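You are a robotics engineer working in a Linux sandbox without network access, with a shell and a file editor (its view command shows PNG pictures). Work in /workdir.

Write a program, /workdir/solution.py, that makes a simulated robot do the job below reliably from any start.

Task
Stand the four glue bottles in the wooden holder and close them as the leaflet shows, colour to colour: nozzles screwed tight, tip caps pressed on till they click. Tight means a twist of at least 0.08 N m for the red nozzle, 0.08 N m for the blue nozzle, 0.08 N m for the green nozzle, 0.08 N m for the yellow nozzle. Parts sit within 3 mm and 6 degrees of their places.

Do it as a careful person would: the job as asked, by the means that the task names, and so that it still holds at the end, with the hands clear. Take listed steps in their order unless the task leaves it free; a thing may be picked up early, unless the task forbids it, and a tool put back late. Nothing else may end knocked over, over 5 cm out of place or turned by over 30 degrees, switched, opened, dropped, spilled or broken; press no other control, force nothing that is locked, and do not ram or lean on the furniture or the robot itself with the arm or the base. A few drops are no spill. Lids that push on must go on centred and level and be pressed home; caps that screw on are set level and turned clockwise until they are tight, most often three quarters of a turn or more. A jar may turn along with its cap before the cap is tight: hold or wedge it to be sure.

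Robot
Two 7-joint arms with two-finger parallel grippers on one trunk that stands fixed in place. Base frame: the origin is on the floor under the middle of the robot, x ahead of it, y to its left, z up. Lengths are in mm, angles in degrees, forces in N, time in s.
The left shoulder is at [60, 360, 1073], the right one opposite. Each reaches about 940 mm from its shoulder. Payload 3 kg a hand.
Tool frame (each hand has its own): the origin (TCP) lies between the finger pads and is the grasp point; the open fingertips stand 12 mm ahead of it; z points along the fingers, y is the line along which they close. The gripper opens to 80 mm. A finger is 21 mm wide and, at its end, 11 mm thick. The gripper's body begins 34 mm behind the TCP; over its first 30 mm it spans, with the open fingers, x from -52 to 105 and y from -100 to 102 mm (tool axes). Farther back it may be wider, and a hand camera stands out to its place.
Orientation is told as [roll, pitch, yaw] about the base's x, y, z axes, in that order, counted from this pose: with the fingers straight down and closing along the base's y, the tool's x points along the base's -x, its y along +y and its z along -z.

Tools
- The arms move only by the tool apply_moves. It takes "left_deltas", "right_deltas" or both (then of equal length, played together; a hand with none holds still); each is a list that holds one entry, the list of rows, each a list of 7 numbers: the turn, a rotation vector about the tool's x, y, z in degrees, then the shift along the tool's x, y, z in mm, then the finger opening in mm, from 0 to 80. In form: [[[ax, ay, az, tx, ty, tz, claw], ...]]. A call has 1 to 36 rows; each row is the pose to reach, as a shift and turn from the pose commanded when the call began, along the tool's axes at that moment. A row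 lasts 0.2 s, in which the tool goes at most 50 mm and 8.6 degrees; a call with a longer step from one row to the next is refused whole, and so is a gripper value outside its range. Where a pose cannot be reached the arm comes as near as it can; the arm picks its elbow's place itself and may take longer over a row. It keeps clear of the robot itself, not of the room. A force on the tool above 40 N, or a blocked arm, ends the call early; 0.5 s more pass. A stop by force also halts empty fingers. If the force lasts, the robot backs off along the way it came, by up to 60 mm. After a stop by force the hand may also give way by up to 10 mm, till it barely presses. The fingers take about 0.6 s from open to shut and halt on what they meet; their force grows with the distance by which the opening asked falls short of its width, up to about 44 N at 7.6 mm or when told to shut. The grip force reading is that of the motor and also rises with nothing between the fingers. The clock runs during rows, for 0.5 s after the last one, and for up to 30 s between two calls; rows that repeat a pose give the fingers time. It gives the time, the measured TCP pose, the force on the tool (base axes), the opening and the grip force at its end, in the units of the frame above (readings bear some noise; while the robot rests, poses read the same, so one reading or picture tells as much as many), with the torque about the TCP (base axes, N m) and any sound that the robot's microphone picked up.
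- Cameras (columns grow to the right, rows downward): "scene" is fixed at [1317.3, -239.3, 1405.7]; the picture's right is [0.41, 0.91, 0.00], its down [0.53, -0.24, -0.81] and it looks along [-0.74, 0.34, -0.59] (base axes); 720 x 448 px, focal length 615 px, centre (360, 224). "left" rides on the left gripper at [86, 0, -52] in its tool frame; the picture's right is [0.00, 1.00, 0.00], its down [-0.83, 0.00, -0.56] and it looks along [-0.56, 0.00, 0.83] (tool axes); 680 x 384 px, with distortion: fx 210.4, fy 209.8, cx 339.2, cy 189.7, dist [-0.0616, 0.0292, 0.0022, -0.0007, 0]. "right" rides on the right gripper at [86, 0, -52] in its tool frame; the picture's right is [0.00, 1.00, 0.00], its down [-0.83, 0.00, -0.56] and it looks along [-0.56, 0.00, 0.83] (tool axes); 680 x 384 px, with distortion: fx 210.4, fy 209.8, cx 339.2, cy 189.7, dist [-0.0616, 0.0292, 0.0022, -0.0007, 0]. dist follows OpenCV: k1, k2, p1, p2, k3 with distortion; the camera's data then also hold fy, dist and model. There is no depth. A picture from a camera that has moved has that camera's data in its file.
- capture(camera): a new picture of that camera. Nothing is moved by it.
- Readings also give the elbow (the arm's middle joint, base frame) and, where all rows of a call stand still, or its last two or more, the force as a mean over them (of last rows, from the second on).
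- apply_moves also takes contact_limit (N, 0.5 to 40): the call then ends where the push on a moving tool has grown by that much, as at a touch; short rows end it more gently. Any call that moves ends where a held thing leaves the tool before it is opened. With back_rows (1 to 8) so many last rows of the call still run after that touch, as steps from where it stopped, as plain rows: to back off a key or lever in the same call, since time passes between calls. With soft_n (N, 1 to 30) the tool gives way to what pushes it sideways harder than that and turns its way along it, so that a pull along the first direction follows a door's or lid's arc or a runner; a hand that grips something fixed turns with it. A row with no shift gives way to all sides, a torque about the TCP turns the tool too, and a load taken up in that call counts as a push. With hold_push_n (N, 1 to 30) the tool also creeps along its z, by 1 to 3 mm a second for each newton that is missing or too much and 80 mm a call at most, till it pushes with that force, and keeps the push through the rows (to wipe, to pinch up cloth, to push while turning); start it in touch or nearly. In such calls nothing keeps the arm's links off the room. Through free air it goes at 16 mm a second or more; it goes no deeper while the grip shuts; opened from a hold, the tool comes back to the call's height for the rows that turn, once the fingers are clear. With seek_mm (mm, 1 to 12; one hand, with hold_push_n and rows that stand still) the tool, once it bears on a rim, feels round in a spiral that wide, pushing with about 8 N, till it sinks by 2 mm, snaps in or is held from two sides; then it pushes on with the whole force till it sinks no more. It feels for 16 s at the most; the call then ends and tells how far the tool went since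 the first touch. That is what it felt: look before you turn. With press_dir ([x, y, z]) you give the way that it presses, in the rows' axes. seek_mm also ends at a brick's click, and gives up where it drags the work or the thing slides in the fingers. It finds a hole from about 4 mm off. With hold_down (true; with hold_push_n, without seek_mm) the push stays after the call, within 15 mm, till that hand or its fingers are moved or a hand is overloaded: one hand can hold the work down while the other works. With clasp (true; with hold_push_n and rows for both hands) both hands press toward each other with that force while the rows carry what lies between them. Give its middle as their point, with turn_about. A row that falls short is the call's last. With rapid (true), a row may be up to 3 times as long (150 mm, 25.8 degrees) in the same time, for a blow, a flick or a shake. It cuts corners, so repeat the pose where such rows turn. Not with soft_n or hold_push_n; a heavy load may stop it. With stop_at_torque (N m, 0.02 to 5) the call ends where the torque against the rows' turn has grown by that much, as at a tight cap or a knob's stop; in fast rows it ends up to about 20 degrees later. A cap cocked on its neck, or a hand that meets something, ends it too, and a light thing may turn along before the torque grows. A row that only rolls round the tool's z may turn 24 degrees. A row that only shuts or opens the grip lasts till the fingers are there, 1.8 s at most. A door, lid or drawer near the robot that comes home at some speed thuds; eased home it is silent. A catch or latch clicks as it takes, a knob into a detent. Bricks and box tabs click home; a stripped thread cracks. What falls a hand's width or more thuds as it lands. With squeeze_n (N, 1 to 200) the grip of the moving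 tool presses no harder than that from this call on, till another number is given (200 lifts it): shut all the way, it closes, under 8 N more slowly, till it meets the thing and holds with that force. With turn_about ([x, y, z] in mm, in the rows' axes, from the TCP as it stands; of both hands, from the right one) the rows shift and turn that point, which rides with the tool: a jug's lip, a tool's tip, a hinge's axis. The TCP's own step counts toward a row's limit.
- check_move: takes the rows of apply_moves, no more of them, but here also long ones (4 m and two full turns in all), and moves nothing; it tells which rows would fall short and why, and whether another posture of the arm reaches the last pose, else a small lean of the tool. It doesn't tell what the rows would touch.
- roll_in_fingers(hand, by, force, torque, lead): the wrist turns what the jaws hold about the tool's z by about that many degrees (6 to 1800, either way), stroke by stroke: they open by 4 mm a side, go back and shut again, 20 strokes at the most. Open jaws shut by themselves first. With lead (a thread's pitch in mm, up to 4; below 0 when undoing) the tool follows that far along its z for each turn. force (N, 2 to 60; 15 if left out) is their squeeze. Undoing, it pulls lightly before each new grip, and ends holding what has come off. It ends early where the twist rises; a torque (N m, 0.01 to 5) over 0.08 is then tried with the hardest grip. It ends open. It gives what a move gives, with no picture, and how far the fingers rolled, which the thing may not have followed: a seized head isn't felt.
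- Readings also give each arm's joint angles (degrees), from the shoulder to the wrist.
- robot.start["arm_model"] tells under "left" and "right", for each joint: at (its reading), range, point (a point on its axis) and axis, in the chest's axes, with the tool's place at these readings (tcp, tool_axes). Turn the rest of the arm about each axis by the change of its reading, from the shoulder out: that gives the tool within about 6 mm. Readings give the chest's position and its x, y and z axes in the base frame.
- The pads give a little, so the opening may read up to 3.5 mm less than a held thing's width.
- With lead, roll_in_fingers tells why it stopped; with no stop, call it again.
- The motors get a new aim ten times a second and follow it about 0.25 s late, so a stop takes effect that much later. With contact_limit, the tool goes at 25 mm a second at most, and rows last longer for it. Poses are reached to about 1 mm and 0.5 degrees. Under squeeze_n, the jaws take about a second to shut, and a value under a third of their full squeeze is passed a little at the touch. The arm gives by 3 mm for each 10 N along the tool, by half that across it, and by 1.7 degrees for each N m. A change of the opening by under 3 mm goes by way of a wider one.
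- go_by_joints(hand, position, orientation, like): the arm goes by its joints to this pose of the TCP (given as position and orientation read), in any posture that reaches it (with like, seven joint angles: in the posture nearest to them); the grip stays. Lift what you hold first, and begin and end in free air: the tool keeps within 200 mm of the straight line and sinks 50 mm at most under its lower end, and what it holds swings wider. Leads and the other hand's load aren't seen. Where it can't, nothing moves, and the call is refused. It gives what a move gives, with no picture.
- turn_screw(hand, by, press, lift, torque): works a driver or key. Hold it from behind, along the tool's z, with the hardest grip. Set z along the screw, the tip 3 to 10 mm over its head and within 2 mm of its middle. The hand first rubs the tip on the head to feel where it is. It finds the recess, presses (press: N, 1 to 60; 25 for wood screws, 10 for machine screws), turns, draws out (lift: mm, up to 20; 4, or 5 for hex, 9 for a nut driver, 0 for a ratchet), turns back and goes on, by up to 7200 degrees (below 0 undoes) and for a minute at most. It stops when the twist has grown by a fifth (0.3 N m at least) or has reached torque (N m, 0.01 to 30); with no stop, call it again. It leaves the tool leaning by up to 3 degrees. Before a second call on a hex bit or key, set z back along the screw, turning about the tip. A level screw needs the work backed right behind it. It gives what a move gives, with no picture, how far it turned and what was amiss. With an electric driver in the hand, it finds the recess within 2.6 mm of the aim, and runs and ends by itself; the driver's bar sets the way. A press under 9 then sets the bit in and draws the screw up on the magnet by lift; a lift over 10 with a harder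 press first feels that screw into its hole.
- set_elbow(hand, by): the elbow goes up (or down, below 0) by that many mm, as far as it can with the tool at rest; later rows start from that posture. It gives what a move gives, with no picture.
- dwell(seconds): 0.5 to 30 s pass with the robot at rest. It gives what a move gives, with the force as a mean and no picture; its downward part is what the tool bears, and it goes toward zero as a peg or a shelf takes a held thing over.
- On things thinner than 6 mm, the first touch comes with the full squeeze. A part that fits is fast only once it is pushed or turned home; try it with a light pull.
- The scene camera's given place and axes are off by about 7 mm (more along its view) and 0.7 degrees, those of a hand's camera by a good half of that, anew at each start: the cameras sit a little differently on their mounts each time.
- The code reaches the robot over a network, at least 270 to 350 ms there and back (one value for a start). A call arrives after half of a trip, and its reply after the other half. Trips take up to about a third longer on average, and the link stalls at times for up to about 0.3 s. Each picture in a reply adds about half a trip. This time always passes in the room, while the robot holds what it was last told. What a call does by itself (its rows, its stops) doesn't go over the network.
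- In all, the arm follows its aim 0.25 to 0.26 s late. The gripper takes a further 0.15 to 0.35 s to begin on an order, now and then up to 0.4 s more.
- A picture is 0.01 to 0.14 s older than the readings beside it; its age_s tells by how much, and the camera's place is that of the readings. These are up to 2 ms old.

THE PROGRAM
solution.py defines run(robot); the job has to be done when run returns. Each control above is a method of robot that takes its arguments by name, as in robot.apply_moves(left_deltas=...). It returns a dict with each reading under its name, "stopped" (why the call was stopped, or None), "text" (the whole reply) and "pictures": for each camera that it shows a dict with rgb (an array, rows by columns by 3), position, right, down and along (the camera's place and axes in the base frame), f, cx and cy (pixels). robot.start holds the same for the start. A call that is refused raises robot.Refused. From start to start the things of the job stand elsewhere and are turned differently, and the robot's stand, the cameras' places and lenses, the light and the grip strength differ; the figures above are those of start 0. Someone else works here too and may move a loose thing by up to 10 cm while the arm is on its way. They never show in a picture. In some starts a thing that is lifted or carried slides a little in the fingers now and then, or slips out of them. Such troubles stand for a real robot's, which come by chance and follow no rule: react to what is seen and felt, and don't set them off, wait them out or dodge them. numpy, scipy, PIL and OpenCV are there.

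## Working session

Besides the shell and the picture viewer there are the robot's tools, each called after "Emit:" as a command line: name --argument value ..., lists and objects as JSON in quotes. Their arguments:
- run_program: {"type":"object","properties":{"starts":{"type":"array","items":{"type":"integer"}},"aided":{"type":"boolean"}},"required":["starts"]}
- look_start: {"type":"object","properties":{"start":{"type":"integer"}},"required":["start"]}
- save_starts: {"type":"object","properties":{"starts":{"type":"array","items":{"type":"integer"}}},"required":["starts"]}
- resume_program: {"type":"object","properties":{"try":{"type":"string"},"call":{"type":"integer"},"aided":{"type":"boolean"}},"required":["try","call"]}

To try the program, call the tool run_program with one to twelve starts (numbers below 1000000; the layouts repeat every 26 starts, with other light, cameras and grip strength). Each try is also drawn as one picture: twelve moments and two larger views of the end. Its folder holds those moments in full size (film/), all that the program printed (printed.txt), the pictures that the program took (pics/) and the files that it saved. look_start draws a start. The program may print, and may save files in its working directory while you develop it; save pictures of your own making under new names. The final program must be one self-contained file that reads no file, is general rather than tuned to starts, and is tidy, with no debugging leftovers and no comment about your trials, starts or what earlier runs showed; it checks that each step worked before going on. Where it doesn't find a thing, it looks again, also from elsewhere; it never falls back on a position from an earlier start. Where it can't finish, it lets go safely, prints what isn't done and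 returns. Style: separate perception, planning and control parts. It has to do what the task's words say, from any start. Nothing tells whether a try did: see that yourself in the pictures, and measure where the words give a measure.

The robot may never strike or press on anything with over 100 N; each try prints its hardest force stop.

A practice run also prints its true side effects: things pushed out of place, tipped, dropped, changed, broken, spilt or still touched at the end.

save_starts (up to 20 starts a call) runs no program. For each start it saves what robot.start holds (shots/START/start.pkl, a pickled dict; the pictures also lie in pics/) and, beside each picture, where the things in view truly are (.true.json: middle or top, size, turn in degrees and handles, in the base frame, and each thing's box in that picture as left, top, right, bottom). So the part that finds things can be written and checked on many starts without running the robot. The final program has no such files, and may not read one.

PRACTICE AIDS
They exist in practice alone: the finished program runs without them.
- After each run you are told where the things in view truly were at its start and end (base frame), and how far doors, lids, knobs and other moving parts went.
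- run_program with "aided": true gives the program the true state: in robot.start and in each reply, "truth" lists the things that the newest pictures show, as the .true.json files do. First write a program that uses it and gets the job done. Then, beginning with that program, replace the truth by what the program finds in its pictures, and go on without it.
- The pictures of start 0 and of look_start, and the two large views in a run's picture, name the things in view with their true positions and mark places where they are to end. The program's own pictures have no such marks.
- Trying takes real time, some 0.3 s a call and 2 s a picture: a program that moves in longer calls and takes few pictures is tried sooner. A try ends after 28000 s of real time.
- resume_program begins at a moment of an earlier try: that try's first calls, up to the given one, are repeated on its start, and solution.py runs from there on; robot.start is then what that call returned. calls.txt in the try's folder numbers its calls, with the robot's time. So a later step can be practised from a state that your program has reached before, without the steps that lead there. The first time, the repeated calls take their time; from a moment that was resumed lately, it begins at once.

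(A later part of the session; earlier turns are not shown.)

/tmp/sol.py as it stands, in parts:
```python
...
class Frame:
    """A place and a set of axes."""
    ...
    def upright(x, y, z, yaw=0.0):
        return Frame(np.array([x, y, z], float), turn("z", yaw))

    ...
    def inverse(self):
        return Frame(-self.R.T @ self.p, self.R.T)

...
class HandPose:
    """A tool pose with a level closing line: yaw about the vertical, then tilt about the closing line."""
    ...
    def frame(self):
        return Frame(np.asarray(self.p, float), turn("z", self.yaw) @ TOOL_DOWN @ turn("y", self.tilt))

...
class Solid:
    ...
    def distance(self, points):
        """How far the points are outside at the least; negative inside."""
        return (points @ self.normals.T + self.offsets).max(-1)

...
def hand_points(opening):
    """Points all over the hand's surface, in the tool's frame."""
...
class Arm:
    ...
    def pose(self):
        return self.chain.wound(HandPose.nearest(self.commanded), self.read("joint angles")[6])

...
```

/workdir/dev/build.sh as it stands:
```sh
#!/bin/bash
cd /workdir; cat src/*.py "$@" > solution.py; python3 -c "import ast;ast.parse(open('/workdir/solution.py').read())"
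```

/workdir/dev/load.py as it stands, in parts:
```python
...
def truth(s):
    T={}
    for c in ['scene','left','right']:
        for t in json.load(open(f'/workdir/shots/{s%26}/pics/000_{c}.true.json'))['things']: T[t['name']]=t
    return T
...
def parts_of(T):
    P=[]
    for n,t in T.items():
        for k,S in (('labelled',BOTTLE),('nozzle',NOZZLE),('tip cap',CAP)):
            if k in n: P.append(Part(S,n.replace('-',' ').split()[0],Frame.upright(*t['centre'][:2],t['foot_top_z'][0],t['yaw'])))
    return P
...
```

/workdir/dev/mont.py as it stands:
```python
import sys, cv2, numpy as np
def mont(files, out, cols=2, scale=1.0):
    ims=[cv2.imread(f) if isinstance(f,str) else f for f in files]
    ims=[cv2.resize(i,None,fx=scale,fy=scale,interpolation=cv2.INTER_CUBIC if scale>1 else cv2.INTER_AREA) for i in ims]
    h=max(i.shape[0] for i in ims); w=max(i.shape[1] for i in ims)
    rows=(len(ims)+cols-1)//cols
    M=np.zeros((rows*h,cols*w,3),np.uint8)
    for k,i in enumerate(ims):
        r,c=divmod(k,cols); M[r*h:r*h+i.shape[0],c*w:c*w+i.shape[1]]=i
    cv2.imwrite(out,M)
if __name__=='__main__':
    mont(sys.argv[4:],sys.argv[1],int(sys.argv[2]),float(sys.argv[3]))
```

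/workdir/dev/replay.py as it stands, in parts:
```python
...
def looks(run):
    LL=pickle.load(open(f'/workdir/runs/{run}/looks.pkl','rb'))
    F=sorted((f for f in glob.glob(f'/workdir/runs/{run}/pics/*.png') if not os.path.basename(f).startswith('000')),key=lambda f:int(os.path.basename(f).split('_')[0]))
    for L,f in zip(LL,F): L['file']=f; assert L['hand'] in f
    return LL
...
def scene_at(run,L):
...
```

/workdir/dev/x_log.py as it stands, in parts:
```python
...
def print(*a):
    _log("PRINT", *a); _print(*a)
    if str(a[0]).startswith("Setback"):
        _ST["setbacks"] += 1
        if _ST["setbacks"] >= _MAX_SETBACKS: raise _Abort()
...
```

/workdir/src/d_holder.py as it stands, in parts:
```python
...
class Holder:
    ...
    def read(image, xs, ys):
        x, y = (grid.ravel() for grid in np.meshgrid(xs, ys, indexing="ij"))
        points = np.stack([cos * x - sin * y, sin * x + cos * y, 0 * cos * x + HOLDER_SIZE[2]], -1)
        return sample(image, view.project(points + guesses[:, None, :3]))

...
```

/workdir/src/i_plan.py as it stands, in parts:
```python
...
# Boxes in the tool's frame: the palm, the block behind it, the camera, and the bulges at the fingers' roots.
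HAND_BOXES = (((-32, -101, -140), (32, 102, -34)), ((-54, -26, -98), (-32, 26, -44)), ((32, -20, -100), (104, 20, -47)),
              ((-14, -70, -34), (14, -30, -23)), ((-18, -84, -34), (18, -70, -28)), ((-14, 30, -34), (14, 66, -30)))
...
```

```bash
cd /workdir && cat dev/x_log.py dev/x_probe2.py dev/replay.py dev/p13.py dev/load.py
```

```text
import pickle as _pk, time as _tm, traceback as _tb, json as _js
np.set_printoptions(precision=1, suppress=True, linewidth=200)
_ST = {"w": None, "n": 0, "pics": [], "setbacks": 0, "t": 0}
_MAX_SETBACKS = 6
def _f(x):
    if isinstance(x, Frame): return f"F{x.p}y{x.yaw:.0f}l{x.lean:.1f}"
    if isinstance(x, HandPose): return f"H{x.p}y{x.yaw:.0f}t{x.tilt:.1f}"
    if isinstance(x, Fit): return f"fit {_f(x.frame)} a{x.agreement:.2f} n{sum(t.sought for t in x.traces)}"
    if isinstance(x, Grasp): return f"G{_f(x.pose)}w{x.width:.0f}"
    if isinstance(x, Arm): return x.hand
    if isinstance(x, View): return "view"
    if isinstance(x, float): return f"{x:.1f}"
    if isinstance(x, (tuple, list)): return "(" + ",".join(map(_f, x[:4])) + ")"
    return str(x)
def _log(*a):
    with open("log.txt", "a") as f: f.write(f"#{_ST['n']} " + " ".join(map(str, a)) + "\n")
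def _true(part):
    for t in _ST.get("truth") or []:
        if t["name"].replace("-labelled glue", "") == str(part):
            return f"TRUE {t['centre'][0]:.0f} {t['centre'][1]:.0f} {t['foot_top_z'][0]:.0f} y{t['yaw']:.0f} t{t['tilt']}"
    return ""
def _wrap(cls, name, post=None, pre=False):
    fn = getattr(cls, name, None)
    if fn is None: return
    def w(self, *a, **k):
        if pre: _log(">", name, *map(_f, a), f"t={_ST['t']}")
        t = _tm.process_time()
        r = fn(self, *a, **k)
        if not pre: _log("  ", name, *[_f(x) for x in a if not isinstance(x, (View, list))], "->", _f(r), post(self, a, r) if post else "", f"[{_tm.process_time()-t:.1f}s]" if _tm.process_time()-t > 1 else "")
        return r
    setattr(cls, name, w)
_arm = lambda s, a, r: f"| {s.tool.p} F{s.read('force')} op{s.opening} gf{s.read('grip_force')} {s.reply.get('heard') or ''} {(s.reply['stopped'] or '')[:110 if 'roll' in s.reply['text'] else 17]}"
for _n in ("lower", "jaws", "roll", "settle"): _wrap(Arm, _n, _arm)
for _n in ("assemble", "seek", "recover", "put_down", "lay_down", "screw_tight", "press_from_above", "set_on", "grip", "move_aside", "inspect"): _wrap(Worker, _n, pre=True)
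for _n in ("refit", "find"): _wrap(Scene, _n, lambda s, a, r: _true(a[0]))
_wrap(Scene, "measure_seat")
_wrap(Scene, "in_hand", lambda s, a, r: (f"world {_f(a[2].tool @ r)} " if r else "") + _true(a[0]))
_wrap(Planner, "carrying")
_look = Arm.look
def _look2(self):
    v = _look(self)
    w = _ST["w"]
    _ST["pics"].append(dict(n=_ST["n"], hand=self.hand, tool=(v.tool.p, v.tool.R), opening=v.opening, error=self.mount.error.change, given=(self.mount.given.p, self.mount.given.R),
        holder=(w.scene.holder.frame.p, w.scene.holder.frame.yaw, w.scene.holder.order) if w.scene else None,
        parts={str(p): (p.frame.p, p.frame.R, p.placed) for p in w.scene.parts.values() if p.frame} if w.scene else None,
        load=(str(w.load.part), w.load.held.p, w.load.held.R) if w.load else None, truth=_ST.get("truth")))
    _pk.dump(_ST["pics"], open("looks.pkl", "wb"))
    _log("   look", self.hand, v.tool.p, "q", self.read("joint angles").round())
    return v
Arm.look = _look2
_init = Worker.__init__
def _init2(self, robot):
    _init(self, robot); _ST["w"] = self
Worker.__init__ = _init2
class _Spy:
    def __init__(s, r): s._r = r; s.start = r.start; s.Refused = r.Refused
    def __getattr__(s, n):
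        fn = getattr(s._r, n)
        def w(**k):
            try: r = fn(**k)
            except s.Refused as e:
                _log("   !! REFUSED", n, str(k)[:200], e); raise
            _ST["n"] += 1; _ST["t"] = r.get("time_s", _ST["t"])
            if n == "capture": _ST["truth"] = r.get("truth")
            elif n == "roll_in_fingers": _log("   roll text:", {x: r[x] for x in r if not x.startswith(("left", "right", "chest", "text", "pictures", "truth"))})
            elif r.get("stopped") and ("contact_limit" not in k or "changed by as much" not in r["stopped"]) or r.get("heard"): _log("   !!", n, "t", r["time_s"], r.get("heard"), r["stopped"])
            return r
        return w
_run = run
_print = print
class _Abort(BaseException): pass
def print(*a):
    _log("PRINT", *a); _print(*a)
    if str(a[0]).startswith("Setback"):
        _ST["setbacks"] += 1
        if _ST["setbacks"] >= _MAX_SETBACKS: raise _Abort()
def run(robot):
    try: _run(_Spy(robot))
    except _Abort: _print("aborted")
    except Exception:
        _log(_tb.format_exc()); _print(_tb.format_exc()[-600:])

_MAX_SETBACKS = 4
_work = work_through
def work_through(w):
    S = w.scene
    if np.linalg.norm(S.parts[BOTTLE, "red"].frame.p[:2] - (772, 41)) > 5:
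        return _work(w)
    w.assemble(S.parts[BOTTLE, "red"]); n = S.parts[NOZZLE, "red"]; w.assemble(n)
    L = w.arms[0]; tip = n.frame.p * (1, 1, 0) + 878 * UP
    L.jaws(0.0)
    def probe(yaw, px, py):
        pose = HandPose(np.zeros(3), yaw)
        pose = pose.shifted(tip - pose.frame((px, py, 0)))
        L.go(L.pose.at_height(862), pose.at_height(862), pose.at_height(858 if abs(px) < 30 and abs(py) < 90 else 847))
        s = L.glide(L.pose.at_height(793 if abs(px) < 45 and abs(py) < 80 else 780), step=4.0, contact_limit=3.0)
        _log("PROBE", yaw, px, py, L.tool.inverse(tip), bool(s), L.read("joint angles").round())
    for yaw, grid in ((0, [(x, y) for y in (-95, -75, -55, -40, -30, 30, 40, 55, 75, 95) for x in (-36, -48, -60)] + [(-58, 0), (-70, 0)]),
                      (-180, [(x, y) for y in (-90, -60, -40, -25, 25, 40, 60, 90) for x in (36, 48, 64)] + [(x, 0) for x in (40, 55, 70, 85, 100, 108, 120)] + [(90, 18), (90, -18)]),
                      (90, [(x, y) for y in (-104, -116) for x in (-25, 0, 25)] + [(0, -35), (0, -45), (12, -55), (-12, -55), (20, -55), (-20, -55)]),
                      (-90, [(x, y) for y in (104, 116) for x in (-25, 0, 25)])):
        for k, (px, py) in enumerate(grid):
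            if k % 10 == 0:
                L.go(L.pose.at_height(930)); L.swing(HandPose(np.array([470, 160, 930.]), yaw))
                pose = HandPose(np.zeros(3), yaw); L.go(pose.shifted(tip - pose.frame((px, py, 0))).at_height(930))
            try:
                if yaw in (-90, 90) and False: pass
                probe(yaw, px, py)
            except Trouble as t: _log("PROBE trouble", yaw, px, py, t)
    L.go(L.pose.at_height(930))
from load import *
def looks(run):
    LL=pickle.load(open(f'/workdir/runs/{run}/looks.pkl','rb'))
    F=sorted((f for f in glob.glob(f'/workdir/runs/{run}/pics/*.png') if not os.path.basename(f).startswith('000')),key=lambda f:int(os.path.basename(f).split('_')[0]))
    for L,f in zip(LL,F): L['file']=f; assert L['hand'] in f
    return LL
def look_view(run,L,mount=None):
    f=L['file']
    p=pic(f); tool=Frame(*L['tool'])
    if mount is None:
        mount=Mount(p,tool); mount.given=Frame(*L['given']); mount.error=Frame.step(L['error'])
    v=View(p,mount,tool,L['opening']); v.name=L['n']; v.hand=L['hand']; v.truth=L['truth']; return v
def survey_views(run):
    LL=[L for L in looks(run) if L['holder'] is None]; M={}; V=[]
    for L in LL:
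        v=look_view(run,L,M.get(L['hand'])); M[L['hand']]=v.mount; V.append(v)
    first=[]
    for c in HANDS:
        p=pic(f'/workdir/runs/{run}/pics/000_{c}.png'); first.append(View(p,M[c],Frame(np.array(p['position'],float),Rotation.from_matrix(np.array([p['right'],p['down'],p['along']]).T).as_matrix())@M[c].given.inverse,80))
    return first+V
def scene_at(run,L):
    S=Scene.__new__(Scene); hp,hy,order=L['holder']; S.holder=H=Holder(Frame.upright(*hp,hy),order); S.table=H.table
    S.parts={(sh,c):Part(sh,c) for sh in SHAPES for c in order}
    for p in S.parts.values():
        if str(p) in L['parts']: a,R,p.placed=L['parts'][str(p)]; p.frame=Frame(a,R); p.done=p.placed
    S.boards=[Solid.around(H.frame([(u,250+z*.6+w,z) for u in (-330,700) for z in (0,400) for w in (0,6)])).down_to(740)]
    S.heaps=[Solid.box((240,-170,0),(300,210,18)).at(H.frame)]
    S.standing_room=[a for a,R,pl in [l for l in looks(run) if l['parts']][0]['parts'].values()]
    return S
from load import *
class FakeRobot:
    def __init__(s,n): s.start=start(n)
def fake_scene(s):
    h=max(filter(None,map(spot_holder,start_views(s))),key=lambda f:f[1].agreement)[0]
    H=Holder(Frame.upright(*h.frame.p[:2]+(2,2),740,round(h.frame.yaw/45)*45),h.order)
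    S=Scene.__new__(Scene); S.holder=H; S.table=740.; T=truth(s)
    S.parts={(p.shape,p.colour):p for p in parts_of(T)}
    for sh in SHAPES:
        for c in H.order: S.parts.setdefault((sh,c),Part(sh,c))
    S.boards=[Solid.around(H.frame([(u,250+z*.6+w,z) for u in (-330,700) for z in (0,400) for w in (0,6)])).down_to(740)]
    S.heaps=[Solid.box((240,-170,0),(300,210,18)).at(H.frame)]
    S.standing_room=[p.frame.p for p in S.parts.values() if p.frame]
    return S
class FakeWorker:
    def __init__(w,s): w.scene=fake_scene(s); w.arms=[Arm(FakeRobot(s),h) for h in HANDS]; w.o=[]
    def tag(w,pl,r):
        c,a,g=r; j=a.chain.solve(g.pose); gap=min(pl.room.clearance(g.pose.frame(hand_points(g.opening))),pl.room.clearance(a.chain.wrist_balls(j),WRIST_RADIUS)); e=a.chain.spare(j)
        return f"{a.hand[0]}{'W' if g.width>50 else ''}{g.pose.tilt or ''}"+(f'g{gap:.0f}' if gap<7 else '')+(f'e{e:.0f}' if e<12 else '')
    def recover(w): pass
    def move_aside(w,p):
        pl=Planner(w.scene,p); seats=pl.free_seats(); r=pl.carrying(w.arms,seats)
        if r[1] is None: w.o.append('NOASIDE'); return
        p.frame=pl.placing(r[1].chain,r[2].pose.frame.inverse@p.frame,r[2].opening,seats,r[2].pose.yaw)[1]
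        w.o.append(f'ASIDE[{p} {w.tag(pl,r)} {w.scene.holder.frame.inverse(p.frame.p)[:2].round()}]')
    def assemble(w,p):
        S=w.scene; pl=Planner(S,p); r=pl.carrying(w.arms,[S.seat(p,SET)])
        w.o.append(w.tag(pl,r) if r[1] else f'NONE[{p}]')
        p.frame=S.seat(p,HOME); p.placed=p.done=True
        if p.shape is NOZZLE and not Planner(S,p).from_above(w.arms,p.frame((0,0,14.5)),44): w.o.append('NOSCREW')
if __name__=='__main__':
  for s in map(int,sys.argv[1:]):
    w=FakeWorker(s); t=time.time(); work_through(w)
    print(s,*w.o,'%.0fs'%(time.time()-t),flush=True)
import sys,glob,json,pickle,types,os,time,re
import numpy as np, cv2
sys.path.insert(0,'/workdir/dev')
from mont import mont
np.set_printoptions(precision=2,suppress=True,linewidth=200)
os.system('cat /workdir/src/*.py > /tmp/sol.py')
sys.path.insert(0,'/tmp')
from sol import *
import sol
HAND_CAMERA = Frame(np.array([86.4, 0.0, -52.2]), turn("y", -34.2) @ turn("z", 90.0))
def pic(path):
    j=json.load(open(path[:-4]+'.json')); j['rgb']=cv2.imread(path)[...,::-1].copy(); return j
def pic_tool(p):
    axes=np.array([p["right"],p["down"],p["along"]],float).T
    return Frame(np.array(p['position'],float),Rotation.from_matrix(axes).as_matrix())@HAND_CAMERA.inverse
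def truth(s):
    T={}
    for c in ['scene','left','right']:
        for t in json.load(open(f'/workdir/shots/{s%26}/pics/000_{c}.true.json'))['things']: T[t['name']]=t
    return T
def start(s): return pickle.load(open(f'/workdir/shots/{s%26}/start.pkl','rb'))
def start_views(s):
    d=start(s)['pictures']
    return [View(d[c],Mount(d[c],pic_tool(d[c])),pic_tool(d[c]),80) for c in HANDS]
def run_views(d,mounts=None,opening=80):
    V=[]; mounts=mounts or {}
    D=[np.array(m.split(),float) for m in re.findall(r'cam \[([^\]]*)\]',open(f'/workdir/runs/{d}/printed.txt').read())]
    for f in sorted(glob.glob(f'/workdir/runs/{d}/pics/*.png')):
        c=f[:-4].split('_')[-1]
        if c=='scene': continue
        p=pic(f); tool=pic_tool(p)
        if c not in mounts: mounts[c]=Mount(p,tool)
        name=os.path.basename(f)[:-4]
        if D and not name.startswith('000'): tool=tool@Frame.step(-D.pop(0))
        v=View(p,mounts[c],tool,opening); v.name=name; v.hand=c; V.append(v)
    return V,mounts
def calibrated(d):
    V,M=run_views(d)
    fn=f'/tmp/cal_{d}.pkl'
    if os.path.exists(fn):
        hp,hy,order,E=pickle.load(open(fn,'rb'))
        for c in E: M[c].error=Frame.step(E[c])
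        return V,M,Holder(Frame.upright(*hp,hy),order)
    holder=calibrate(V)
    pickle.dump((holder.frame.p,holder.frame.yaw,holder.order,{c:M[c].error.change for c in M}),open(fn,'wb'))
    return V,M,holder
def parts_of(T):
    P=[]
    for n,t in T.items():
        for k,S in (('labelled',BOTTLE),('nozzle',NOZZLE),('tip cap',CAP)):
            if k in n: P.append(Part(S,n.replace('-',' ').split()[0],Frame.upright(*t['centre'][:2],t['foot_top_z'][0],t['yaw'])))
    return P
def crop(view,part,frame=None,size=60,out=300,trace=None,gain=1.3):
    frame=frame or part.frame
    uv=view.project(frame(part.shape.seams)); c=(uv.min(0)+uv.max(0))/2; size=max(np.ptp(uv,axis=0).max()*1.25,20)
    s=out/size; A=np.array([[s,0,out/2-s*c[0]],[0,s,out/2-s*c[1]]])
    im=cv2.warpAffine(np.clip(view.rgb[...,::-1]*gain,0,255).astype(np.uint8),A,(out,out),flags=cv2.INTER_CUBIC)
    e=part.edges(frame.inverse(view.camera.p))
    for p in view.project(frame(e.points))*s+A[:,2]: cv2.circle(im,tuple(int(x*8) for x in p),8,(255,0,255),-1,cv2.LINE_AA,3)
    if trace is not None:
        for p in trace.found*s+A[:,2]: cv2.circle(im,tuple(int(x*8) for x in p),6,(255,255,0),-1,cv2.LINE_AA,3)
    return im
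```

```bash
cd /workdir && sed -i 's/((-54, -26, -98), (-32, 26, -44))/((-54, -80, -98), (-32, 80, -44))/' src/i_plan.py && dev/build.sh dev/x_log.py dev/x_probe2.py && grep -n "PROBE" runs/014_start5/log.txt | head -80; cat runs/017_start5/log.txt | tail -30 | cut -c1-220
```

```text
#26    refit yellow tip cap F[715.1 -28.5 739.6]y25l0.0 4.0 -> fit F[715.  -28.4 739.6]y25l0.0 a0.77 n350 TRUE 715 -28 740 y-112 t0 
#26    find yellow tip cap [614.9 159.8 739.6] 480.0 -> True TRUE 715 -28 740 y-112 t0 [1.0s]
#26 > assemble red bottle t=45.1
#26    carrying -> (0.8,left,GH[772.5  40.6 825.6]y-50t0.0w30)  
#30    look left [772.1  39.3 871.1] q [ 23.  58.   3.  58.  -3.  65. -24.]
#30    refit red bottle F[772.5  40.6 739.6]y130l0.0 4.0 -> fit F[772.3  40.8 739.6]y129l0.0 a0.67 n127 TRUE 772 41 740 y129 t0 
#30    carrying -> (0.3,left,GH[772.3  40.8 825.6]y-51t0.0w30)  
#30 > grip left red bottle GH[772.3  40.8 825.6]y-51t0.0w30 t=85.9
#32    settle H[772.3  40.8 862.6]y-51t0.0 1.2 -> None | [772.6  40.8 862.7] F[-0.2 -0.1 -0.1] op45.2 gf0.1   
#33    lower 825.6 3.0 5.0 -> False | [771.8  40.5 824.9] F[ 0.2  0.2 -0.4] op45.2 gf0.0   
#34    jaws 0.0 -> None | [771.8  40.5 825. ] F[-0.2  0.9  0.6] op29.1 gf26.0   
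#35 > set_on t=97.6
#39    look left [518.7 159.8 878.5] q [ 20.  11.   4. 137.  -2.  32. -65.]
#39    in_hand red bottle F[-0.4  0.  85.3]y0l179.8 -> F[-0.4  0.3 85.7]y-0l179.9 world F[518.8 160.  792.8]y90l0.5 TRUE 519 160 794 y90 t0 
#39    measure_seat red bottle -> F[518.5 159.3 747.6]y90l0.0  
#40    settle H[518.3 159.8 867.3]y270t-0.1 0.5 -> None | [518.4 160.  867.2] F[-0.2  0.5 -2. ] op29.1 gf26.1   
#41    lower 829.3 1.5 5.0 -> True | [518.4 159.4 833. ] F[-0.5 -0.9 -0.3] op29.1 gf26.3  stopped in row 25 
#42    jaws 45.0 -> None | [518.4 159.4 833. ] F[-0.2 -0.3 -1.2] op45.3 gf0.1   
#44    look left [517.  160.7 877.8] q [ 23.  11.   1. 138.  -0.  32. -67.]
#44    refit red bottle F[518.5 159.3 747.6]y90l0.0 1.2 0.0 -> fit F[518.7 159.2 747.6]y90l0.0 a0.60 n104 TRUE 519 159 748 y90 t0 
#44 > assemble red nozzle t=116.7
#44    carrying -> (2.9,left,GH[530.  239.9 756.1]y255t-15.0w29)  [2.2s]
#48    look left [530.3 239.5 800.5] q [  10.   21.    3.  137.   33.   26. -122.]
#48    refit red nozzle F[530.  239.9 739.6]y25l0.0 4.0 -> fit F[530.1 238.7 739.6]y25l0.0 a0.95 n77 TRUE 530 240 740 y-47 t0 
#48    carrying -> (2.6,left,GH[530.1 238.7 756.1]y255t-15.0w29)  [1.9s]
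#48 > grip left red nozzle GH[530.1 238.7 756.1]y255t-15.0w29 t=125.9
#49    settle H[530.1 238.7 793.1]y255t-15.0 1.2 -> None | [530.5 238.  793.1] F[-0.1  0.4  1. ] op44.4 gf0.0   
#50    lower 756.1 3.0 5.0 -> True | [530.6 238.1 782.7] F[-1.1 -0.5  0.1] op44.4 gf0.1  stopped in row 6  
#50 PRINT Stopped: the fingers met something over the red nozzle.
#52 PRINT Not done: blue bottle, green bottle, yellow bottle, red nozzle, blue nozzle, green nozzle, yellow nozzle, red tip cap, blue tip cap, green tip cap, yellow tip cap.
```

Emit:
run_program --starts '[5]' --aided true

```text
start 5: the program ran to its end; ended at 132 s after 53 calls; force stops 0; side effects: none; picture: runs/018_start5/film.png
truly, at the start (base frame, mm): red-labelled glue bottle middle [772.0, 41.0, 793.0], turned 129.0 degrees; blue-labelled glue bottle middle [562.0, 15.0, 793.0], turned -60.0 degrees; green-labelled glue bottle middle [682.0, 306.0, 793.0], turned -20.0 degrees; yellow-labelled glue bottle middle [601.0, 305.0, 793.0], turned 36.0 degrees; red nozzle middle [530.0, 240.0, 757.0], turned -47.0 degrees; red tip cap middle [766.0, 325.0, 752.0], turned 14.0 degrees; blue nozzle middle [796.0, 253.0, 757.0], turned -51.0 degrees; blue tip cap middle [687.0, 50.0, 752.0], turned -155.0 degrees; green nozzle middle [542.0, 83.0, 757.0], turned 89.0 degrees; green tip cap middle [443.0, 236.0, 752.0], turned -151.0 degrees; yellow nozzle middle [660.0, -28.0, 757.0], turned -164.0 degrees; yellow tip cap middle [715.0, -28.0, 752.0], turned -112.0 degrees; glue bottle leaflet middle [656.0, 500.0, 873.0], turned 2.0 degrees
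truly, at the end (base frame, mm): red-labelled glue bottle middle [519.0, 160.0, 801.0], turned 90.0 degrees; blue-labelled glue bottle middle [562.0, 15.0, 793.0], turned -60.0 degrees; green-labelled glue bottle middle [682.0, 306.0, 793.0], turned -20.0 degrees; yellow-labelled glue bottle middle [602.0, 305.0, 793.0], turned 36.0 degrees; red nozzle middle [530.0, 240.0, 757.0], turned -47.0 degrees; red tip cap middle [766.0, 325.0, 752.0], turned 14.0 degrees; blue nozzle middle [796.0, 253.0, 757.0], turned -51.0 degrees; blue tip cap middle [687.0, 50.0, 752.0], turned -155.0 degrees; green nozzle middle [542.0, 83.0, 757.0], turned 89.0 degrees; green tip cap middle [443.0, 236.0, 752.0], turned -151.0 degrees; yellow nozzle middle [660.0, -28.0, 757.0], turned -164.0 degrees; yellow tip cap middle [715.0, -28.0, 752.0], turned -112.0 degrees
Stopped: the fingers met something over the red nozzle.
Not done: blue bottle, green bottle, yellow bottle, red nozzle, blue nozzle, green nozzle, yellow nozzle, red tip cap, blue tip cap, green tip cap, yellow tip cap.
```

```bash
cd /workdir && tail -9 runs/018_start5/log.txt | cut -c1-220; cat > dev/p17.py <<'E'
from load import *
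def near(s, pose, moved={}):
    T=truth(s); P=parts_of(T)
    for p in P:
        if str(p) in moved: p.frame=moved[str(p)]
        pts=pose.frame.inverse(p.frame(p.shape.seams))
        pts=pts[(np.abs(pts[:,0])<120)&(np.abs(pts[:,1])<130)&(pts[:,2]<-15)]
        if len(pts):
            print(p, 'x',pts[:,0].min().round(),pts[:,0].max().round(),'y',pts[:,1].min().round(),pts[:,1].max().round(),'z',pts[:,2].min().round())
            for z in range(-30,-110,-10):
                q=pts[(pts[:,2]<z)]
                if len(q): print('   z<',z,'x',q[:,0].min().round(),q[:,0].max().round(),'y',q[:,1].min().round(),q[:,1].max().round())
near(5,HandPose(np.array([530.6,238.1,782.7]),255,-15),{'red bottle':Frame.upright(519,160,748,90)})
E
cd dev && python3 p17.py; grep -n "met something" -B6 ../runs/015_start1/log.txt | head -20 | cut -c1-200;  grep -n "met something" -B6 ../runs/017_start21/log.txt | head -20 | cut -c1-200
```

```text
#44    carrying -> (2.9,left,GH[530.3 239.8 757.1]y255t-15.0w29)  [2.0s]
#48    look left [530.3 238.9 801.6] q [  10.   21.    3.  137.   32.   26. -121.]
#48    refit red nozzle F[530.3 239.8 740.6]y31l0.0 4.0 -> fit F[530.4 239.8 740.6]y31l0.0 a0.96 n72 TRUE 530 240 740 y-47 t0 
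#48    carrying -> (2.9,left,GH[530.4 239.8 757.1]y255t-15.0w29)  [2.2s]
#48 > grip left red nozzle GH[530.4 239.8 757.1]y255t-15.0w29 t=118.4
#50    settle H[530.4 239.8 794.1]y255t-15.0 1.2 -> None | [530.6 239.8 795.3] F[-0.7 -0.5  0. ] op44.4 gf0.0   
#51    lower 757.1 3.0 5.0 -> True | [530.1 240.1 784. ] F[-0.8 -0.7  0.6] op44.4 gf0.1  stopped in row 6  
#51 PRINT Stopped: the fingers met something over the red nozzle.
#53 PRINT Not done: blue bottle, green bottle, yellow bottle, red nozzle, blue nozzle, green nozzle, yellow nozzle, red tip cap, blue tip cap, green tip cap, yellow tip cap.
red bottle x -116.0 -55.0 y -10.0 28.0 z -51.0
   z< -30 x -104.0 -59.0 y -9.0 24.0
   z< -40 x -104.0 -79.0 y -1.0 19.0
   z< -50 x -89.0 -84.0 y 1.0 17.0
green bottle x 75.0 120.0 y 100.0 130.0 z -91.0
   z< -30 x 75.0 116.0 y 100.0 130.0
   z< -40 x 75.0 114.0 y 100.0 130.0
   z< -50 x 75.0 111.0 y 100.0 130.0
   z< -60 x 75.0 108.0 y 100.0 130.0
   z< -70 x 75.0 106.0 y 103.0 130.0
   z< -80 x 75.0 100.0 y 119.0 130.0
   z< -90 x 92.0 95.0 y 121.0 129.0
yellow bottle x 44.0 110.0 y 25.0 76.0 z -85.0
   z< -30 x 44.0 106.0 y 25.0 76.0
   z< -40 x 44.0 103.0 y 25.0 76.0
   z< -50 x 44.0 100.0 y 25.0 76.0
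   z< -60 x 49.0 97.0 y 27.0 76.0
   z< -70 x 54.0 90.0 y 38.0 65.0
   z< -80 x 54.0 74.0 y 40.0 61.0
220-#202    look left [777.8  14.1 801.5] q [  25.   64.    3.   58.  -10.   52. -134.]
221-#202    refit yellow nozzle F[777.7  13.9 740.3]y25l0.0 4.0 -> fit F[776.   13.9 740.3]y25l0.0 a0.93 n72 TRUE 777 14 740 y84 t0 
222-#202    carrying -> (2.4,left,GH[776.   13.9 756.8]y195t7.5w29)  [2.3s]
223-#202 > grip left yellow nozzle GH[776.   13.9 756.8]y195t7.5w29 t=590.2
224-#203    settle H[776.   13.9 793.8]y195t7.5 1.2 -> None | [775.7  13.9 794. ] F[-0.2  0.7 -0.4] op43.9 gf0.0   
225-#204    lower 756.8 3.0 5.0 -> True | [776.8  14.  785.9] F[ 0.4 -0.2 -0.3] op43.9 gf0.0  stopped in row 5  
226:#204 PRINT Setback: the fingers met something over the yellow nozzle.
--
238-#217    look left [776.7  13.8 801.7] q [  25.   64.    3.   58.  -10.   52. -133.]
239-#217    refit yellow nozzle F[776.7  13.9 740.3]y23l0.0 4.0 -> fit F[775.8  14.  740.3]y23l0.0 a0.95 n73 TRUE 777 14 740 y84 t0 
240-#217    carrying -> (2.4,left,GH[775.8  14.  756.8]y195t7.5w29)  [3.1s]
241-#217 > grip left yellow nozzle GH[775.8  14.  756.8]y195t7.5w29 t=625.4
242-#218    settle H[775.8  14.  793.8]y195t7.5 1.2 -> None | [775.8  14.5 794.1] F[0.5 0.4 0.5] op43.9 gf0.1   
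243-#219    lower 756.8 3.0 5.0 -> True | [776.8  14.  785.4] F[-0.5  0.6 -0.3] op43.9 gf0.0  stopped in row 6  
244:#219 PRINT Setback: the fingers met something over the yellow nozzle.
--
268-#248    look left [776.   13.  801.9] q [  26.   64.    0.   58.   -7.   52. -134.]
269-#248    refit yellow nozzle F[776.6  13.4 740.3]y14l0.0 4.0 -> fit F[776.   13.9 740.3]y14l0.0 a0.93 n76 TRUE 777 14 740 y84 t0 
270-#248    carrying -> (2.4,left,GH[776.   13.9 756.8]y195t7.5w29)  [2.6s]
271-#248 > grip left yellow nozzle GH[776.   13.9 756.8]y195t7.5w29 t=702.0
306-#287    look right [774.1 -83.6 800.5] q [  20.   68.    2.   48.    0.   71. -164.]
307-#287    refit blue tip cap F[774.8 -83.  740.4]y-26l0.0 4.0 -> fit F[774.9 -82.8 740.4]y-26l0.0 a0.98 n44 TRUE 775 -83 740 y-56 t0 
308-#287    carrying -> (4.4,right,GH[774.9 -82.8 756.4]y185t-7.5w16)  [19.6s]
309-#287 > grip right blue tip cap GH[774.9 -82.8 756.4]y185t-7.5w16 t=830.1
310-#288    settle H[774.9 -82.8 793.4]y185t-7.5 1.2 -> None | [774.6 -82.9 793. ] F[ 1.  -0.3  0.3] op32.0 gf0.1   
311-#289    lower 756.4 3.0 5.0 -> True | [775.  -82.6 788.7] F[1.5 0.4 1.7] op32.0 gf0.0  stopped in row 4  
312:#289 PRINT Setback: the fingers met something over the blue tip cap.
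```

```bash
cd /workdir && sed -i 's/((-54, -80, -98), (-32, 80, -44))/((-54, -26, -98), (-32, 26, -44))/; s/((32, -20, -100), (104, 20, -47))/((32, -50, -100), (104, 50, -47))/' src/i_plan.py && python3 - <<'E'
import re
s=open('/workdir/dev/x_probe2.py').read()
a=s.index("    for yaw, grid in"); b=s.index("        for k, (px, py)")
s=s[:a]+'''    for yaw, grid in ((-180, [(x, y) for y in (-90, -60, -45, -35, -28, -22, 22, 28, 35, 45, 60, 90) for x in (36, 44, 54, 66, 80, 95)] + [(x, 0) for x in (40, 55, 70, 85, 100, 108, 120)] + [(90, 15), (90, -15)]),
                      (0, [(x, y) for y in (-95, -60, -40, -30, 30, 40, 60, 95) for x in (-36, -48)] + [(-58, 0), (-70, 0), (-58, 25), (-58, -25)]),
                      (90, [(x, y) for y in (-104, -116) for x in (-25, 0, 25)] + [(0, -35), (0, -45), (12, -55), (-12, -55), (20, -55), (-20, -55)]),
                      (-90, [(x, y) for y in (104, 116) for x in (-25, 0, 25)])):
'''+s[b:]
open('/workdir/dev/x_probe2.py','w').write(s)
E
dev/build.sh dev/x_log.py dev/x_probe2.py; cat > dev/p18.py <<'E'
from replay import *
def near(run, n, pose):
    L=[l for l in looks(run) if l['n']==n][0]; S=scene_at(run,L)
    print(run)
    for p in S.parts.values():
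        if not p.frame: continue
        pts=pose.frame.inverse(p.frame(p.shape.seams))
        pts=pts[(np.abs(pts[:,0])<120)&(np.abs(pts[:,1])<130)&(pts[:,2]<-15)]
        if len(pts):
            print(p, 'x',pts[:,0].min().round(),pts[:,0].max().round(),'y',pts[:,1].min().round(),pts[:,1].max().round(),'z',pts[:,2].min().round())
            for z in range(-30,-110,-10):
                q=pts[(pts[:,2]<z)]
                if len(q): print('   z<',z,'x',q[:,0].min().round(),q[:,0].max().round(),'y',q[:,1].min().round(),q[:,1].max().round())
near('015_start1',202,HandPose(np.array([776.8,14,785.9]),195,7.5))
near('017_start21',287,HandPose(np.array([775,-82.6,788.7]),185,-7.5))
E
cd dev; python3 p18.py
```

```text
015_start1
blue bottle x -120.0 -103.0 y -66.0 -32.0 z -85.0
   z< -30 x -120.0 -103.0 y -66.0 -32.0
   z< -40 x -120.0 -103.0 y -66.0 -32.0
   z< -50 x -120.0 -103.0 y -66.0 -32.0
   z< -60 x -120.0 -105.0 y -65.0 -32.0
   z< -70 x -120.0 -118.0 y -50.0 -36.0
   z< -80 x -120.0 -118.0 y -48.0 -37.0
green bottle x -120.0 -73.0 y -10.0 36.0 z -83.0
   z< -30 x -120.0 -73.0 y -10.0 36.0
   z< -40 x -120.0 -73.0 y -10.0 36.0
   z< -50 x -120.0 -73.0 y -10.0 36.0
   z< -60 x -120.0 -77.0 y -9.0 35.0
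   z< -70 x -112.0 -87.0 y 0.0 25.0
   z< -80 x -108.0 -87.0 y 3.0 23.0
yellow bottle x -103.0 -41.0 y 44.0 91.0 z -79.0
   z< -30 x -101.0 -41.0 y 44.0 91.0
   z< -40 x -99.0 -41.0 y 44.0 91.0
   z< -50 x -98.0 -42.0 y 45.0 91.0
   z< -60 x -95.0 -55.0 y 50.0 87.0
   z< -70 x -77.0 -56.0 y 57.0 78.0
blue nozzle x -120.0 -114.0 y -54.0 -31.0 z -90.0
   z< -30 x -120.0 -114.0 y -54.0 -31.0
   z< -40 x -120.0 -114.0 y -54.0 -31.0
   z< -50 x -120.0 -114.0 y -54.0 -31.0
   z< -60 x -120.0 -114.0 y -54.0 -31.0
   z< -70 x -120.0 -114.0 y -54.0 -31.0
   z< -80 x -120.0 -114.0 y -54.0 -31.0
green nozzle x -113.0 -83.0 y -1.0 27.0 z -106.0
   z< -30 x -113.0 -83.0 y -1.0 27.0
   z< -40 x -113.0 -83.0 y -1.0 27.0
   z< -50 x -113.0 -83.0 y -1.0 27.0
   z< -60 x -113.0 -83.0 y -1.0 27.0
   z< -70 x -113.0 -83.0 y -1.0 27.0
   z< -80 x -112.0 -83.0 y -1.0 27.0
   z< -90 x -102.0 -91.0 y 8.0 18.0
   z< -100 x -99.0 -92.0 y 10.0 16.0
017_start21
blue bottle x -120.0 -116.0 y -58.0 -45.0 z -28.0
green bottle x -120.0 -75.0 y -20.0 31.0 z -53.0
   z< -30 x -120.0 -77.0 y -19.0 29.0
   z< -40 x -118.0 -93.0 y -7.0 18.0
   z< -50 x -118.0 -97.0 y -5.0 16.0
yellow bottle x -90.0 -33.0 y 29.0 80.0 z -59.0
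   z< -30 x -89.0 -35.0 y 29.0 80.0
   z< -40 x -77.0 -38.0 y 34.0 74.0
   z< -50 x -76.0 -55.0 y 45.0 65.0
green nozzle x -120.0 -92.0 y -8.0 20.0 z -76.0
   z< -30 x -120.0 -92.0 y -8.0 20.0
   z< -40 x -120.0 -92.0 y -8.0 20.0
   z< -50 x -120.0 -93.0 y -8.0 20.0
   z< -60 x -114.0 -103.0 y 1.0 11.0
   z< -70 x -113.0 -106.0 y 3.0 9.0
yellow nozzle x -81.0 -51.0 y 40.0 69.0 z -82.0
   z< -30 x -81.0 -51.0 y 40.0 69.0
   z< -40 x -81.0 -51.0 y 40.0 69.0
   z< -50 x -81.0 -51.0 y 40.0 69.0
   z< -60 x -81.0 -52.0 y 40.0 69.0
   z< -70 x -72.0 -63.0 y 50.0 59.0
   z< -80 x -71.0 -67.0 y 53.0 57.0
```

Emit:
run_program --starts '[5]' --aided true

```text
start 5: the program ran to its end; ended at 137 s after 55 calls; force stops 0; side effects: none; picture: runs/019_start5/film.png
truly, at the start (base frame, mm): red-labelled glue bottle middle [772.0, 41.0, 793.0], turned 129.0 degrees; blue-labelled glue bottle middle [562.0, 15.0, 793.0], turned -60.0 degrees; green-labelled glue bottle middle [682.0, 306.0, 793.0], turned -20.0 degrees; yellow-labelled glue bottle middle [601.0, 305.0, 793.0], turned 36.0 degrees; red nozzle middle [530.0, 240.0, 757.0], turned -47.0 degrees; red tip cap middle [766.0, 325.0, 752.0], turned 14.0 degrees; blue nozzle middle [796.0, 253.0, 757.0], turned -51.0 degrees; blue tip cap middle [687.0, 50.0, 752.0], turned -155.0 degrees; green nozzle middle [542.0, 83.0, 757.0], turned 89.0 degrees; green tip cap middle [443.0, 236.0, 752.0], turned -151.0 degrees; yellow nozzle middle [660.0, -28.0, 757.0], turned -164.0 degrees; yellow tip cap middle [715.0, -28.0, 752.0], turned -112.0 degrees; glue bottle leaflet middle [656.0, 500.0, 873.0], turned 2.0 degrees
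truly, at the end (base frame, mm): red-labelled glue bottle middle [520.0, 160.0, 801.0], turned 90.0 degrees; blue-labelled glue bottle middle [562.0, 15.0, 793.0], turned -60.0 degrees; green-labelled glue bottle middle [682.0, 306.0, 793.0], turned -20.0 degrees; yellow-labelled glue bottle middle [601.0, 305.0, 793.0], turned 36.0 degrees; red nozzle middle [530.0, 240.0, 757.0], turned -47.0 degrees; red tip cap middle [766.0, 325.0, 752.0], turned 14.0 degrees; blue nozzle middle [796.0, 253.0, 757.0], turned -51.0 degrees; blue tip cap middle [687.0, 50.0, 752.0], turned -155.0 degrees; green nozzle middle [542.0, 83.0, 757.0], turned 89.0 degrees; green tip cap middle [443.0, 236.0, 752.0], turned -151.0 degrees; yellow nozzle middle [660.0, -28.0, 757.0], turned -164.0 degrees; yellow tip cap middle [715.0, -28.0, 752.0], turned -112.0 degrees
Stopped: the fingers met something over the red nozzle.
Not done: blue bottle, green bottle, yellow bottle, red nozzle, blue nozzle, green nozzle, yellow nozzle, red tip cap, blue tip cap, green tip cap, yellow tip cap.
```

```bash
cd /workdir && tail -9 runs/019_start5/log.txt | cut -c1-220; cat runs/019_start5/calls.txt | tail -8 | cut -c1-400; ls runs/019_start5/film
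```

```text
#46    carrying -> (6.0,right,GH[529.8 239.6 757.2]y150t45.0w29)  [1.6s]
#51    look right [530.5 240.1 803.8] q [ 61.  63.  -0.  63. -51.  66. -62.]
#51    refit red nozzle F[529.8 239.6 739.9]y29l0.0 4.0 -> fit F[530.  240.4 739.9]y29l0.0 a0.91 n55 TRUE 530 240 740 y-47 t0 
#51    carrying -> (5.2,right,GH[530.  240.4 757.2]y150t45.0w29)  [1.7s]
#51 > grip right red nozzle GH[530.  240.4 757.2]y150t45.0w29 t=124.2
#52    settle H[530.  240.4 794.2]y150t45.0 1.2 -> None | [530.6 240.7 794.9] F[-0.4  0.2 -0.1] op44.1 gf0.1   
#53    lower 757.2 3.0 5.0 -> True | [530.1 241.3 769.8] F[ 0.8  3.  -0.1] op43.5 gf0.0  stopped in row 11 
#53 PRINT Stopped: the fingers met something over the red nozzle.
#55 PRINT Not done: blue bottle, green bottle, yellow bottle, red nozzle, blue nozzle, green nozzle, yellow nozzle, red tip cap, blue tip cap, green tip cap, yellow tip cap.
48 118.6 s go_by_joints
49 122.3 s go_by_joints
50 124.2 s apply_moves
51 124.5 s capture
52 127.9 s apply_moves
53 131.1 s apply_moves
54 133.2 s apply_moves
55 136.8 s go_by_joints
00_0s.png
01_12s.png
02_19s.png
03_34s.png
04_47s.png
05_73s.png
06_86s.png
07_92s.png
08_103s.png
09_116s.png
10_122s.png
11_137s.png
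```

```bash
cd /workdir/dev && cat > p18.py <<'E'
from replay import *
def near(run, n, pose, opening=44):
    L=[l for l in looks(run) if l['n']==n][0]; S=scene_at(run,L)
    print(run, 'holder', S.holder.frame.p)
    hp=hand_points(float(opening)); W=pose.frame(hp)
    print('lowest', W[:,2].min(), hp[W[:,2].argmin()])
    for name,solids in [('holder',S.holder.solids[:1]),('plate',S.holder.solids[1:])]+[(str(p),p.solids) for p in S.parts.values() if p.frame]:
        d=np.min([s.distance(W) for s in solids],axis=0)
        if d.min()<30: print(name, d.min().round(1), hp[d.argmin()])
if __name__=='__main__': near('019_start5',51,HandPose(np.array([530.1,241.3,769.8]),150,45))
E
python3 p18.py
```

```text
019_start5 holder [614.71 159.66 739.86]
lowest 754.9507575950825 [ -9. -33.  12.]
holder 3.3 [ 9. 33. 12.]
plate 9.6 [-9. 33. 12.]
red bottle 10.1 [ 32.  63. -34.]
yellow bottle 10.0 [ 32. -78. -34.]
red nozzle 6.3 [-9. 22.  8.]
green tip cap 16.4 [-54.  26. -44.]
```

View /workdir/runs/019_start5/film.png

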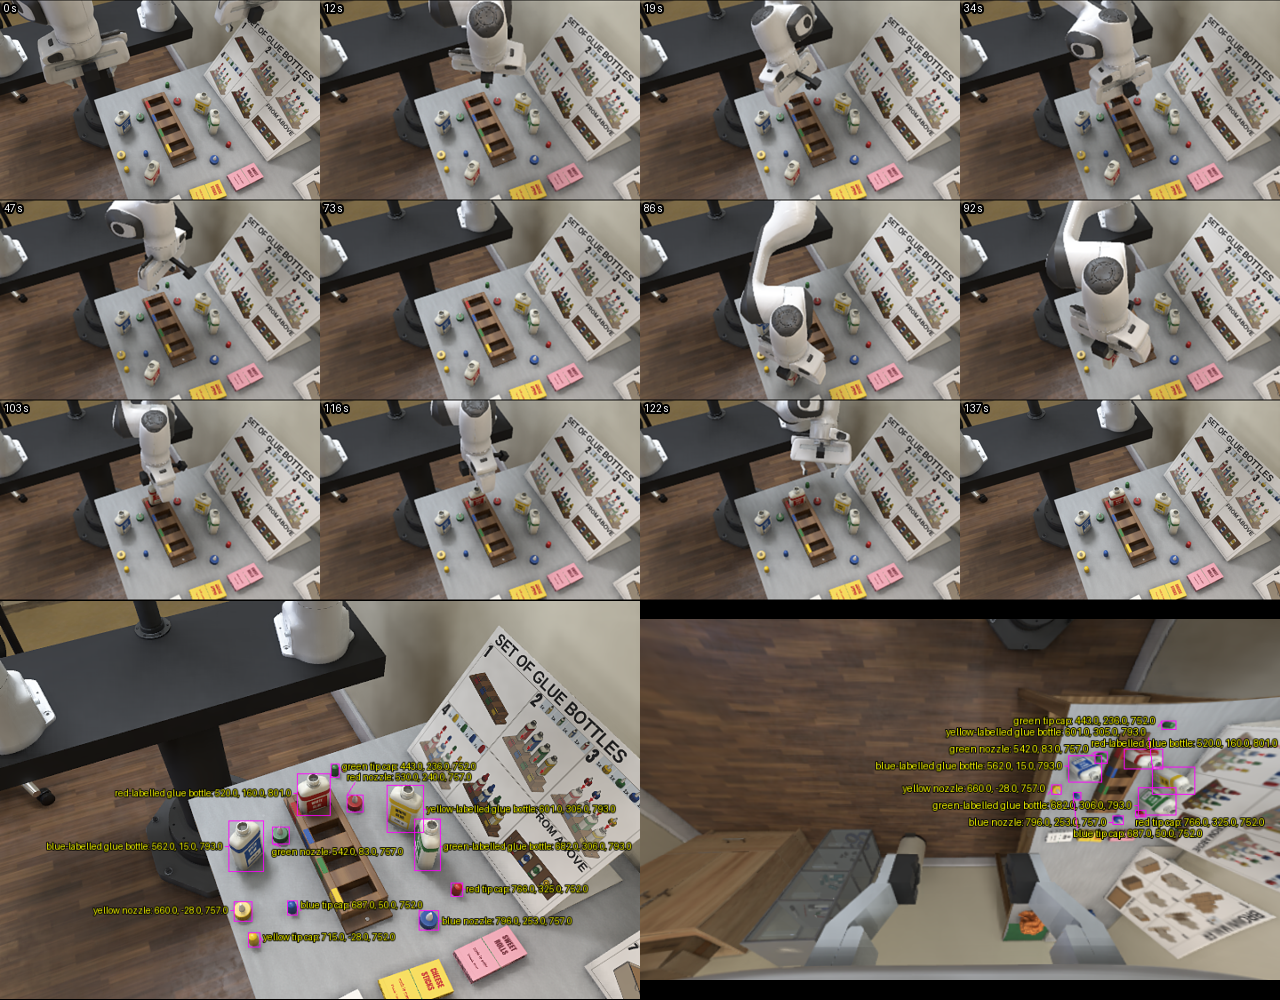

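```bash
cd /workdir && sed -i 's/w.assemble(S.parts\[BOTTLE, "red"\]); n =/w.assemble(S.parts[BOTTLE, "yellow"]); w.assemble(S.parts[BOTTLE, "red"]); n =/' dev/x_probe2.py && sed -i 's/((32, -50, -100), (104, 50, -47))/((32, -20, -100), (104, 20, -47))/' src/i_plan.py && dev/build.sh dev/x_log.py dev/x_probe2.py; ls runs/012_start0/pics runs/014_start5 | head -50; cat dev/x_hand.py
```

```text
runs/012_start0/pics:
000_left.json
000_left.png
000_right.json
000_right.png
000_scene.json
000_scene.png
004_scene.json
004_scene.png
006_scene.json
006_scene.png
010_scene.json
010_scene.png
012_scene.json
012_scene.png
014_scene.json
014_scene.png
016_scene.json
016_scene.png

runs/014_start5:
calls.txt
film
film.png
log.txt
pics
printed.txt
solution.py


def run(robot):
    import pickle
    np.set_printoptions(precision=1,suppress=True,linewidth=200)
    w=Worker(robot); L,R=w.arms; w.park(R); out=[]
    for p,yaw,tilt in (((700,0,890),0,0),((700,0,890),90,0),((700,0,890),-90,0),((700,0,890),-180,0),((850,0,900),-200,40),((900,0,920),-200,50)):
        pose=L.chain.wound(HandPose(np.array(p,float),yaw,tilt))
        L.go(L.pose.at_height(960),pose.at_height(960),pose); robot.capture(camera='scene')
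        out.append((L.tool.p,L.tool.R,L.read('joint angles')))
        print(L.read('joint angles'),L.chain.solve(pose))
    pickle.dump(out,open('o.pkl','wb'))
    for d in range(0,70,10):
        pose=L.chain.wound(HandPose(np.array((900+d,0,920.)),-200,40))
        L.glide(pose); j=L.chain.solve(pose)
        print(d,L.tool.p-pose.p,L.read('orientation'),L.read('joint angles'),j,L.reply['stopped'])
```

Emit:
run_program --starts '[5]' --aided true

```text
start 5: the program ran to its end; ended at 999 s after 381 calls; force stops 0; side effects: none; picture: runs/020_start5/film.png
truly, at the start (base frame, mm): red-labelled glue bottle middle [772.0, 41.0, 793.0], turned 129.0 degrees; blue-labelled glue bottle middle [562.0, 15.0, 793.0], turned -60.0 degrees; green-labelled glue bottle middle [682.0, 306.0, 793.0], turned -20.0 degrees; yellow-labelled glue bottle middle [601.0, 305.0, 793.0], turned 36.0 degrees; red nozzle middle [530.0, 240.0, 757.0], turned -47.0 degrees; red tip cap middle [766.0, 325.0, 752.0], turned 14.0 degrees; blue nozzle middle [796.0, 253.0, 757.0], turned -51.0 degrees; blue tip cap middle [687.0, 50.0, 752.0], turned -155.0 degrees; green nozzle middle [542.0, 83.0, 757.0], turned 89.0 degrees; green tip cap middle [443.0, 236.0, 752.0], turned -151.0 degrees; yellow nozzle middle [660.0, -28.0, 757.0], turned -164.0 degrees; yellow tip cap middle [715.0, -28.0, 752.0], turned -112.0 degrees; glue bottle leaflet middle [656.0, 500.0, 873.0], turned 2.0 degrees
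truly, at the end (base frame, mm): red-labelled glue bottle middle [518.0, 160.0, 801.0], turned 90.0 degrees; blue-labelled glue bottle middle [562.0, 15.0, 793.0], turned -60.0 degrees; green-labelled glue bottle middle [682.0, 306.0, 793.0], turned -20.0 degrees; yellow-labelled glue bottle middle [712.0, 160.0, 801.0], turned 90.0 degrees; red nozzle middle [518.0, 160.0, 861.0], turned -61.0 degrees; red tip cap middle [766.0, 325.0, 752.0], turned 14.0 degrees; blue nozzle middle [796.0, 253.0, 757.0], turned -51.0 degrees; blue tip cap middle [687.0, 50.0, 752.0], turned -155.0 degrees; green nozzle middle [542.0, 83.0, 757.0], turned 89.0 degrees; green tip cap middle [443.0, 236.0, 752.0], turned -151.0 degrees; yellow nozzle middle [660.0, -28.0, 757.0], turned -164.0 degrees; yellow tip cap middle [715.0, -28.0, 752.0], turned -112.0 degrees
Not done: blue bottle, green bottle, blue nozzle, green nozzle, yellow nozzle, red tip cap, blue tip cap, green tip cap, yellow tip cap.
```

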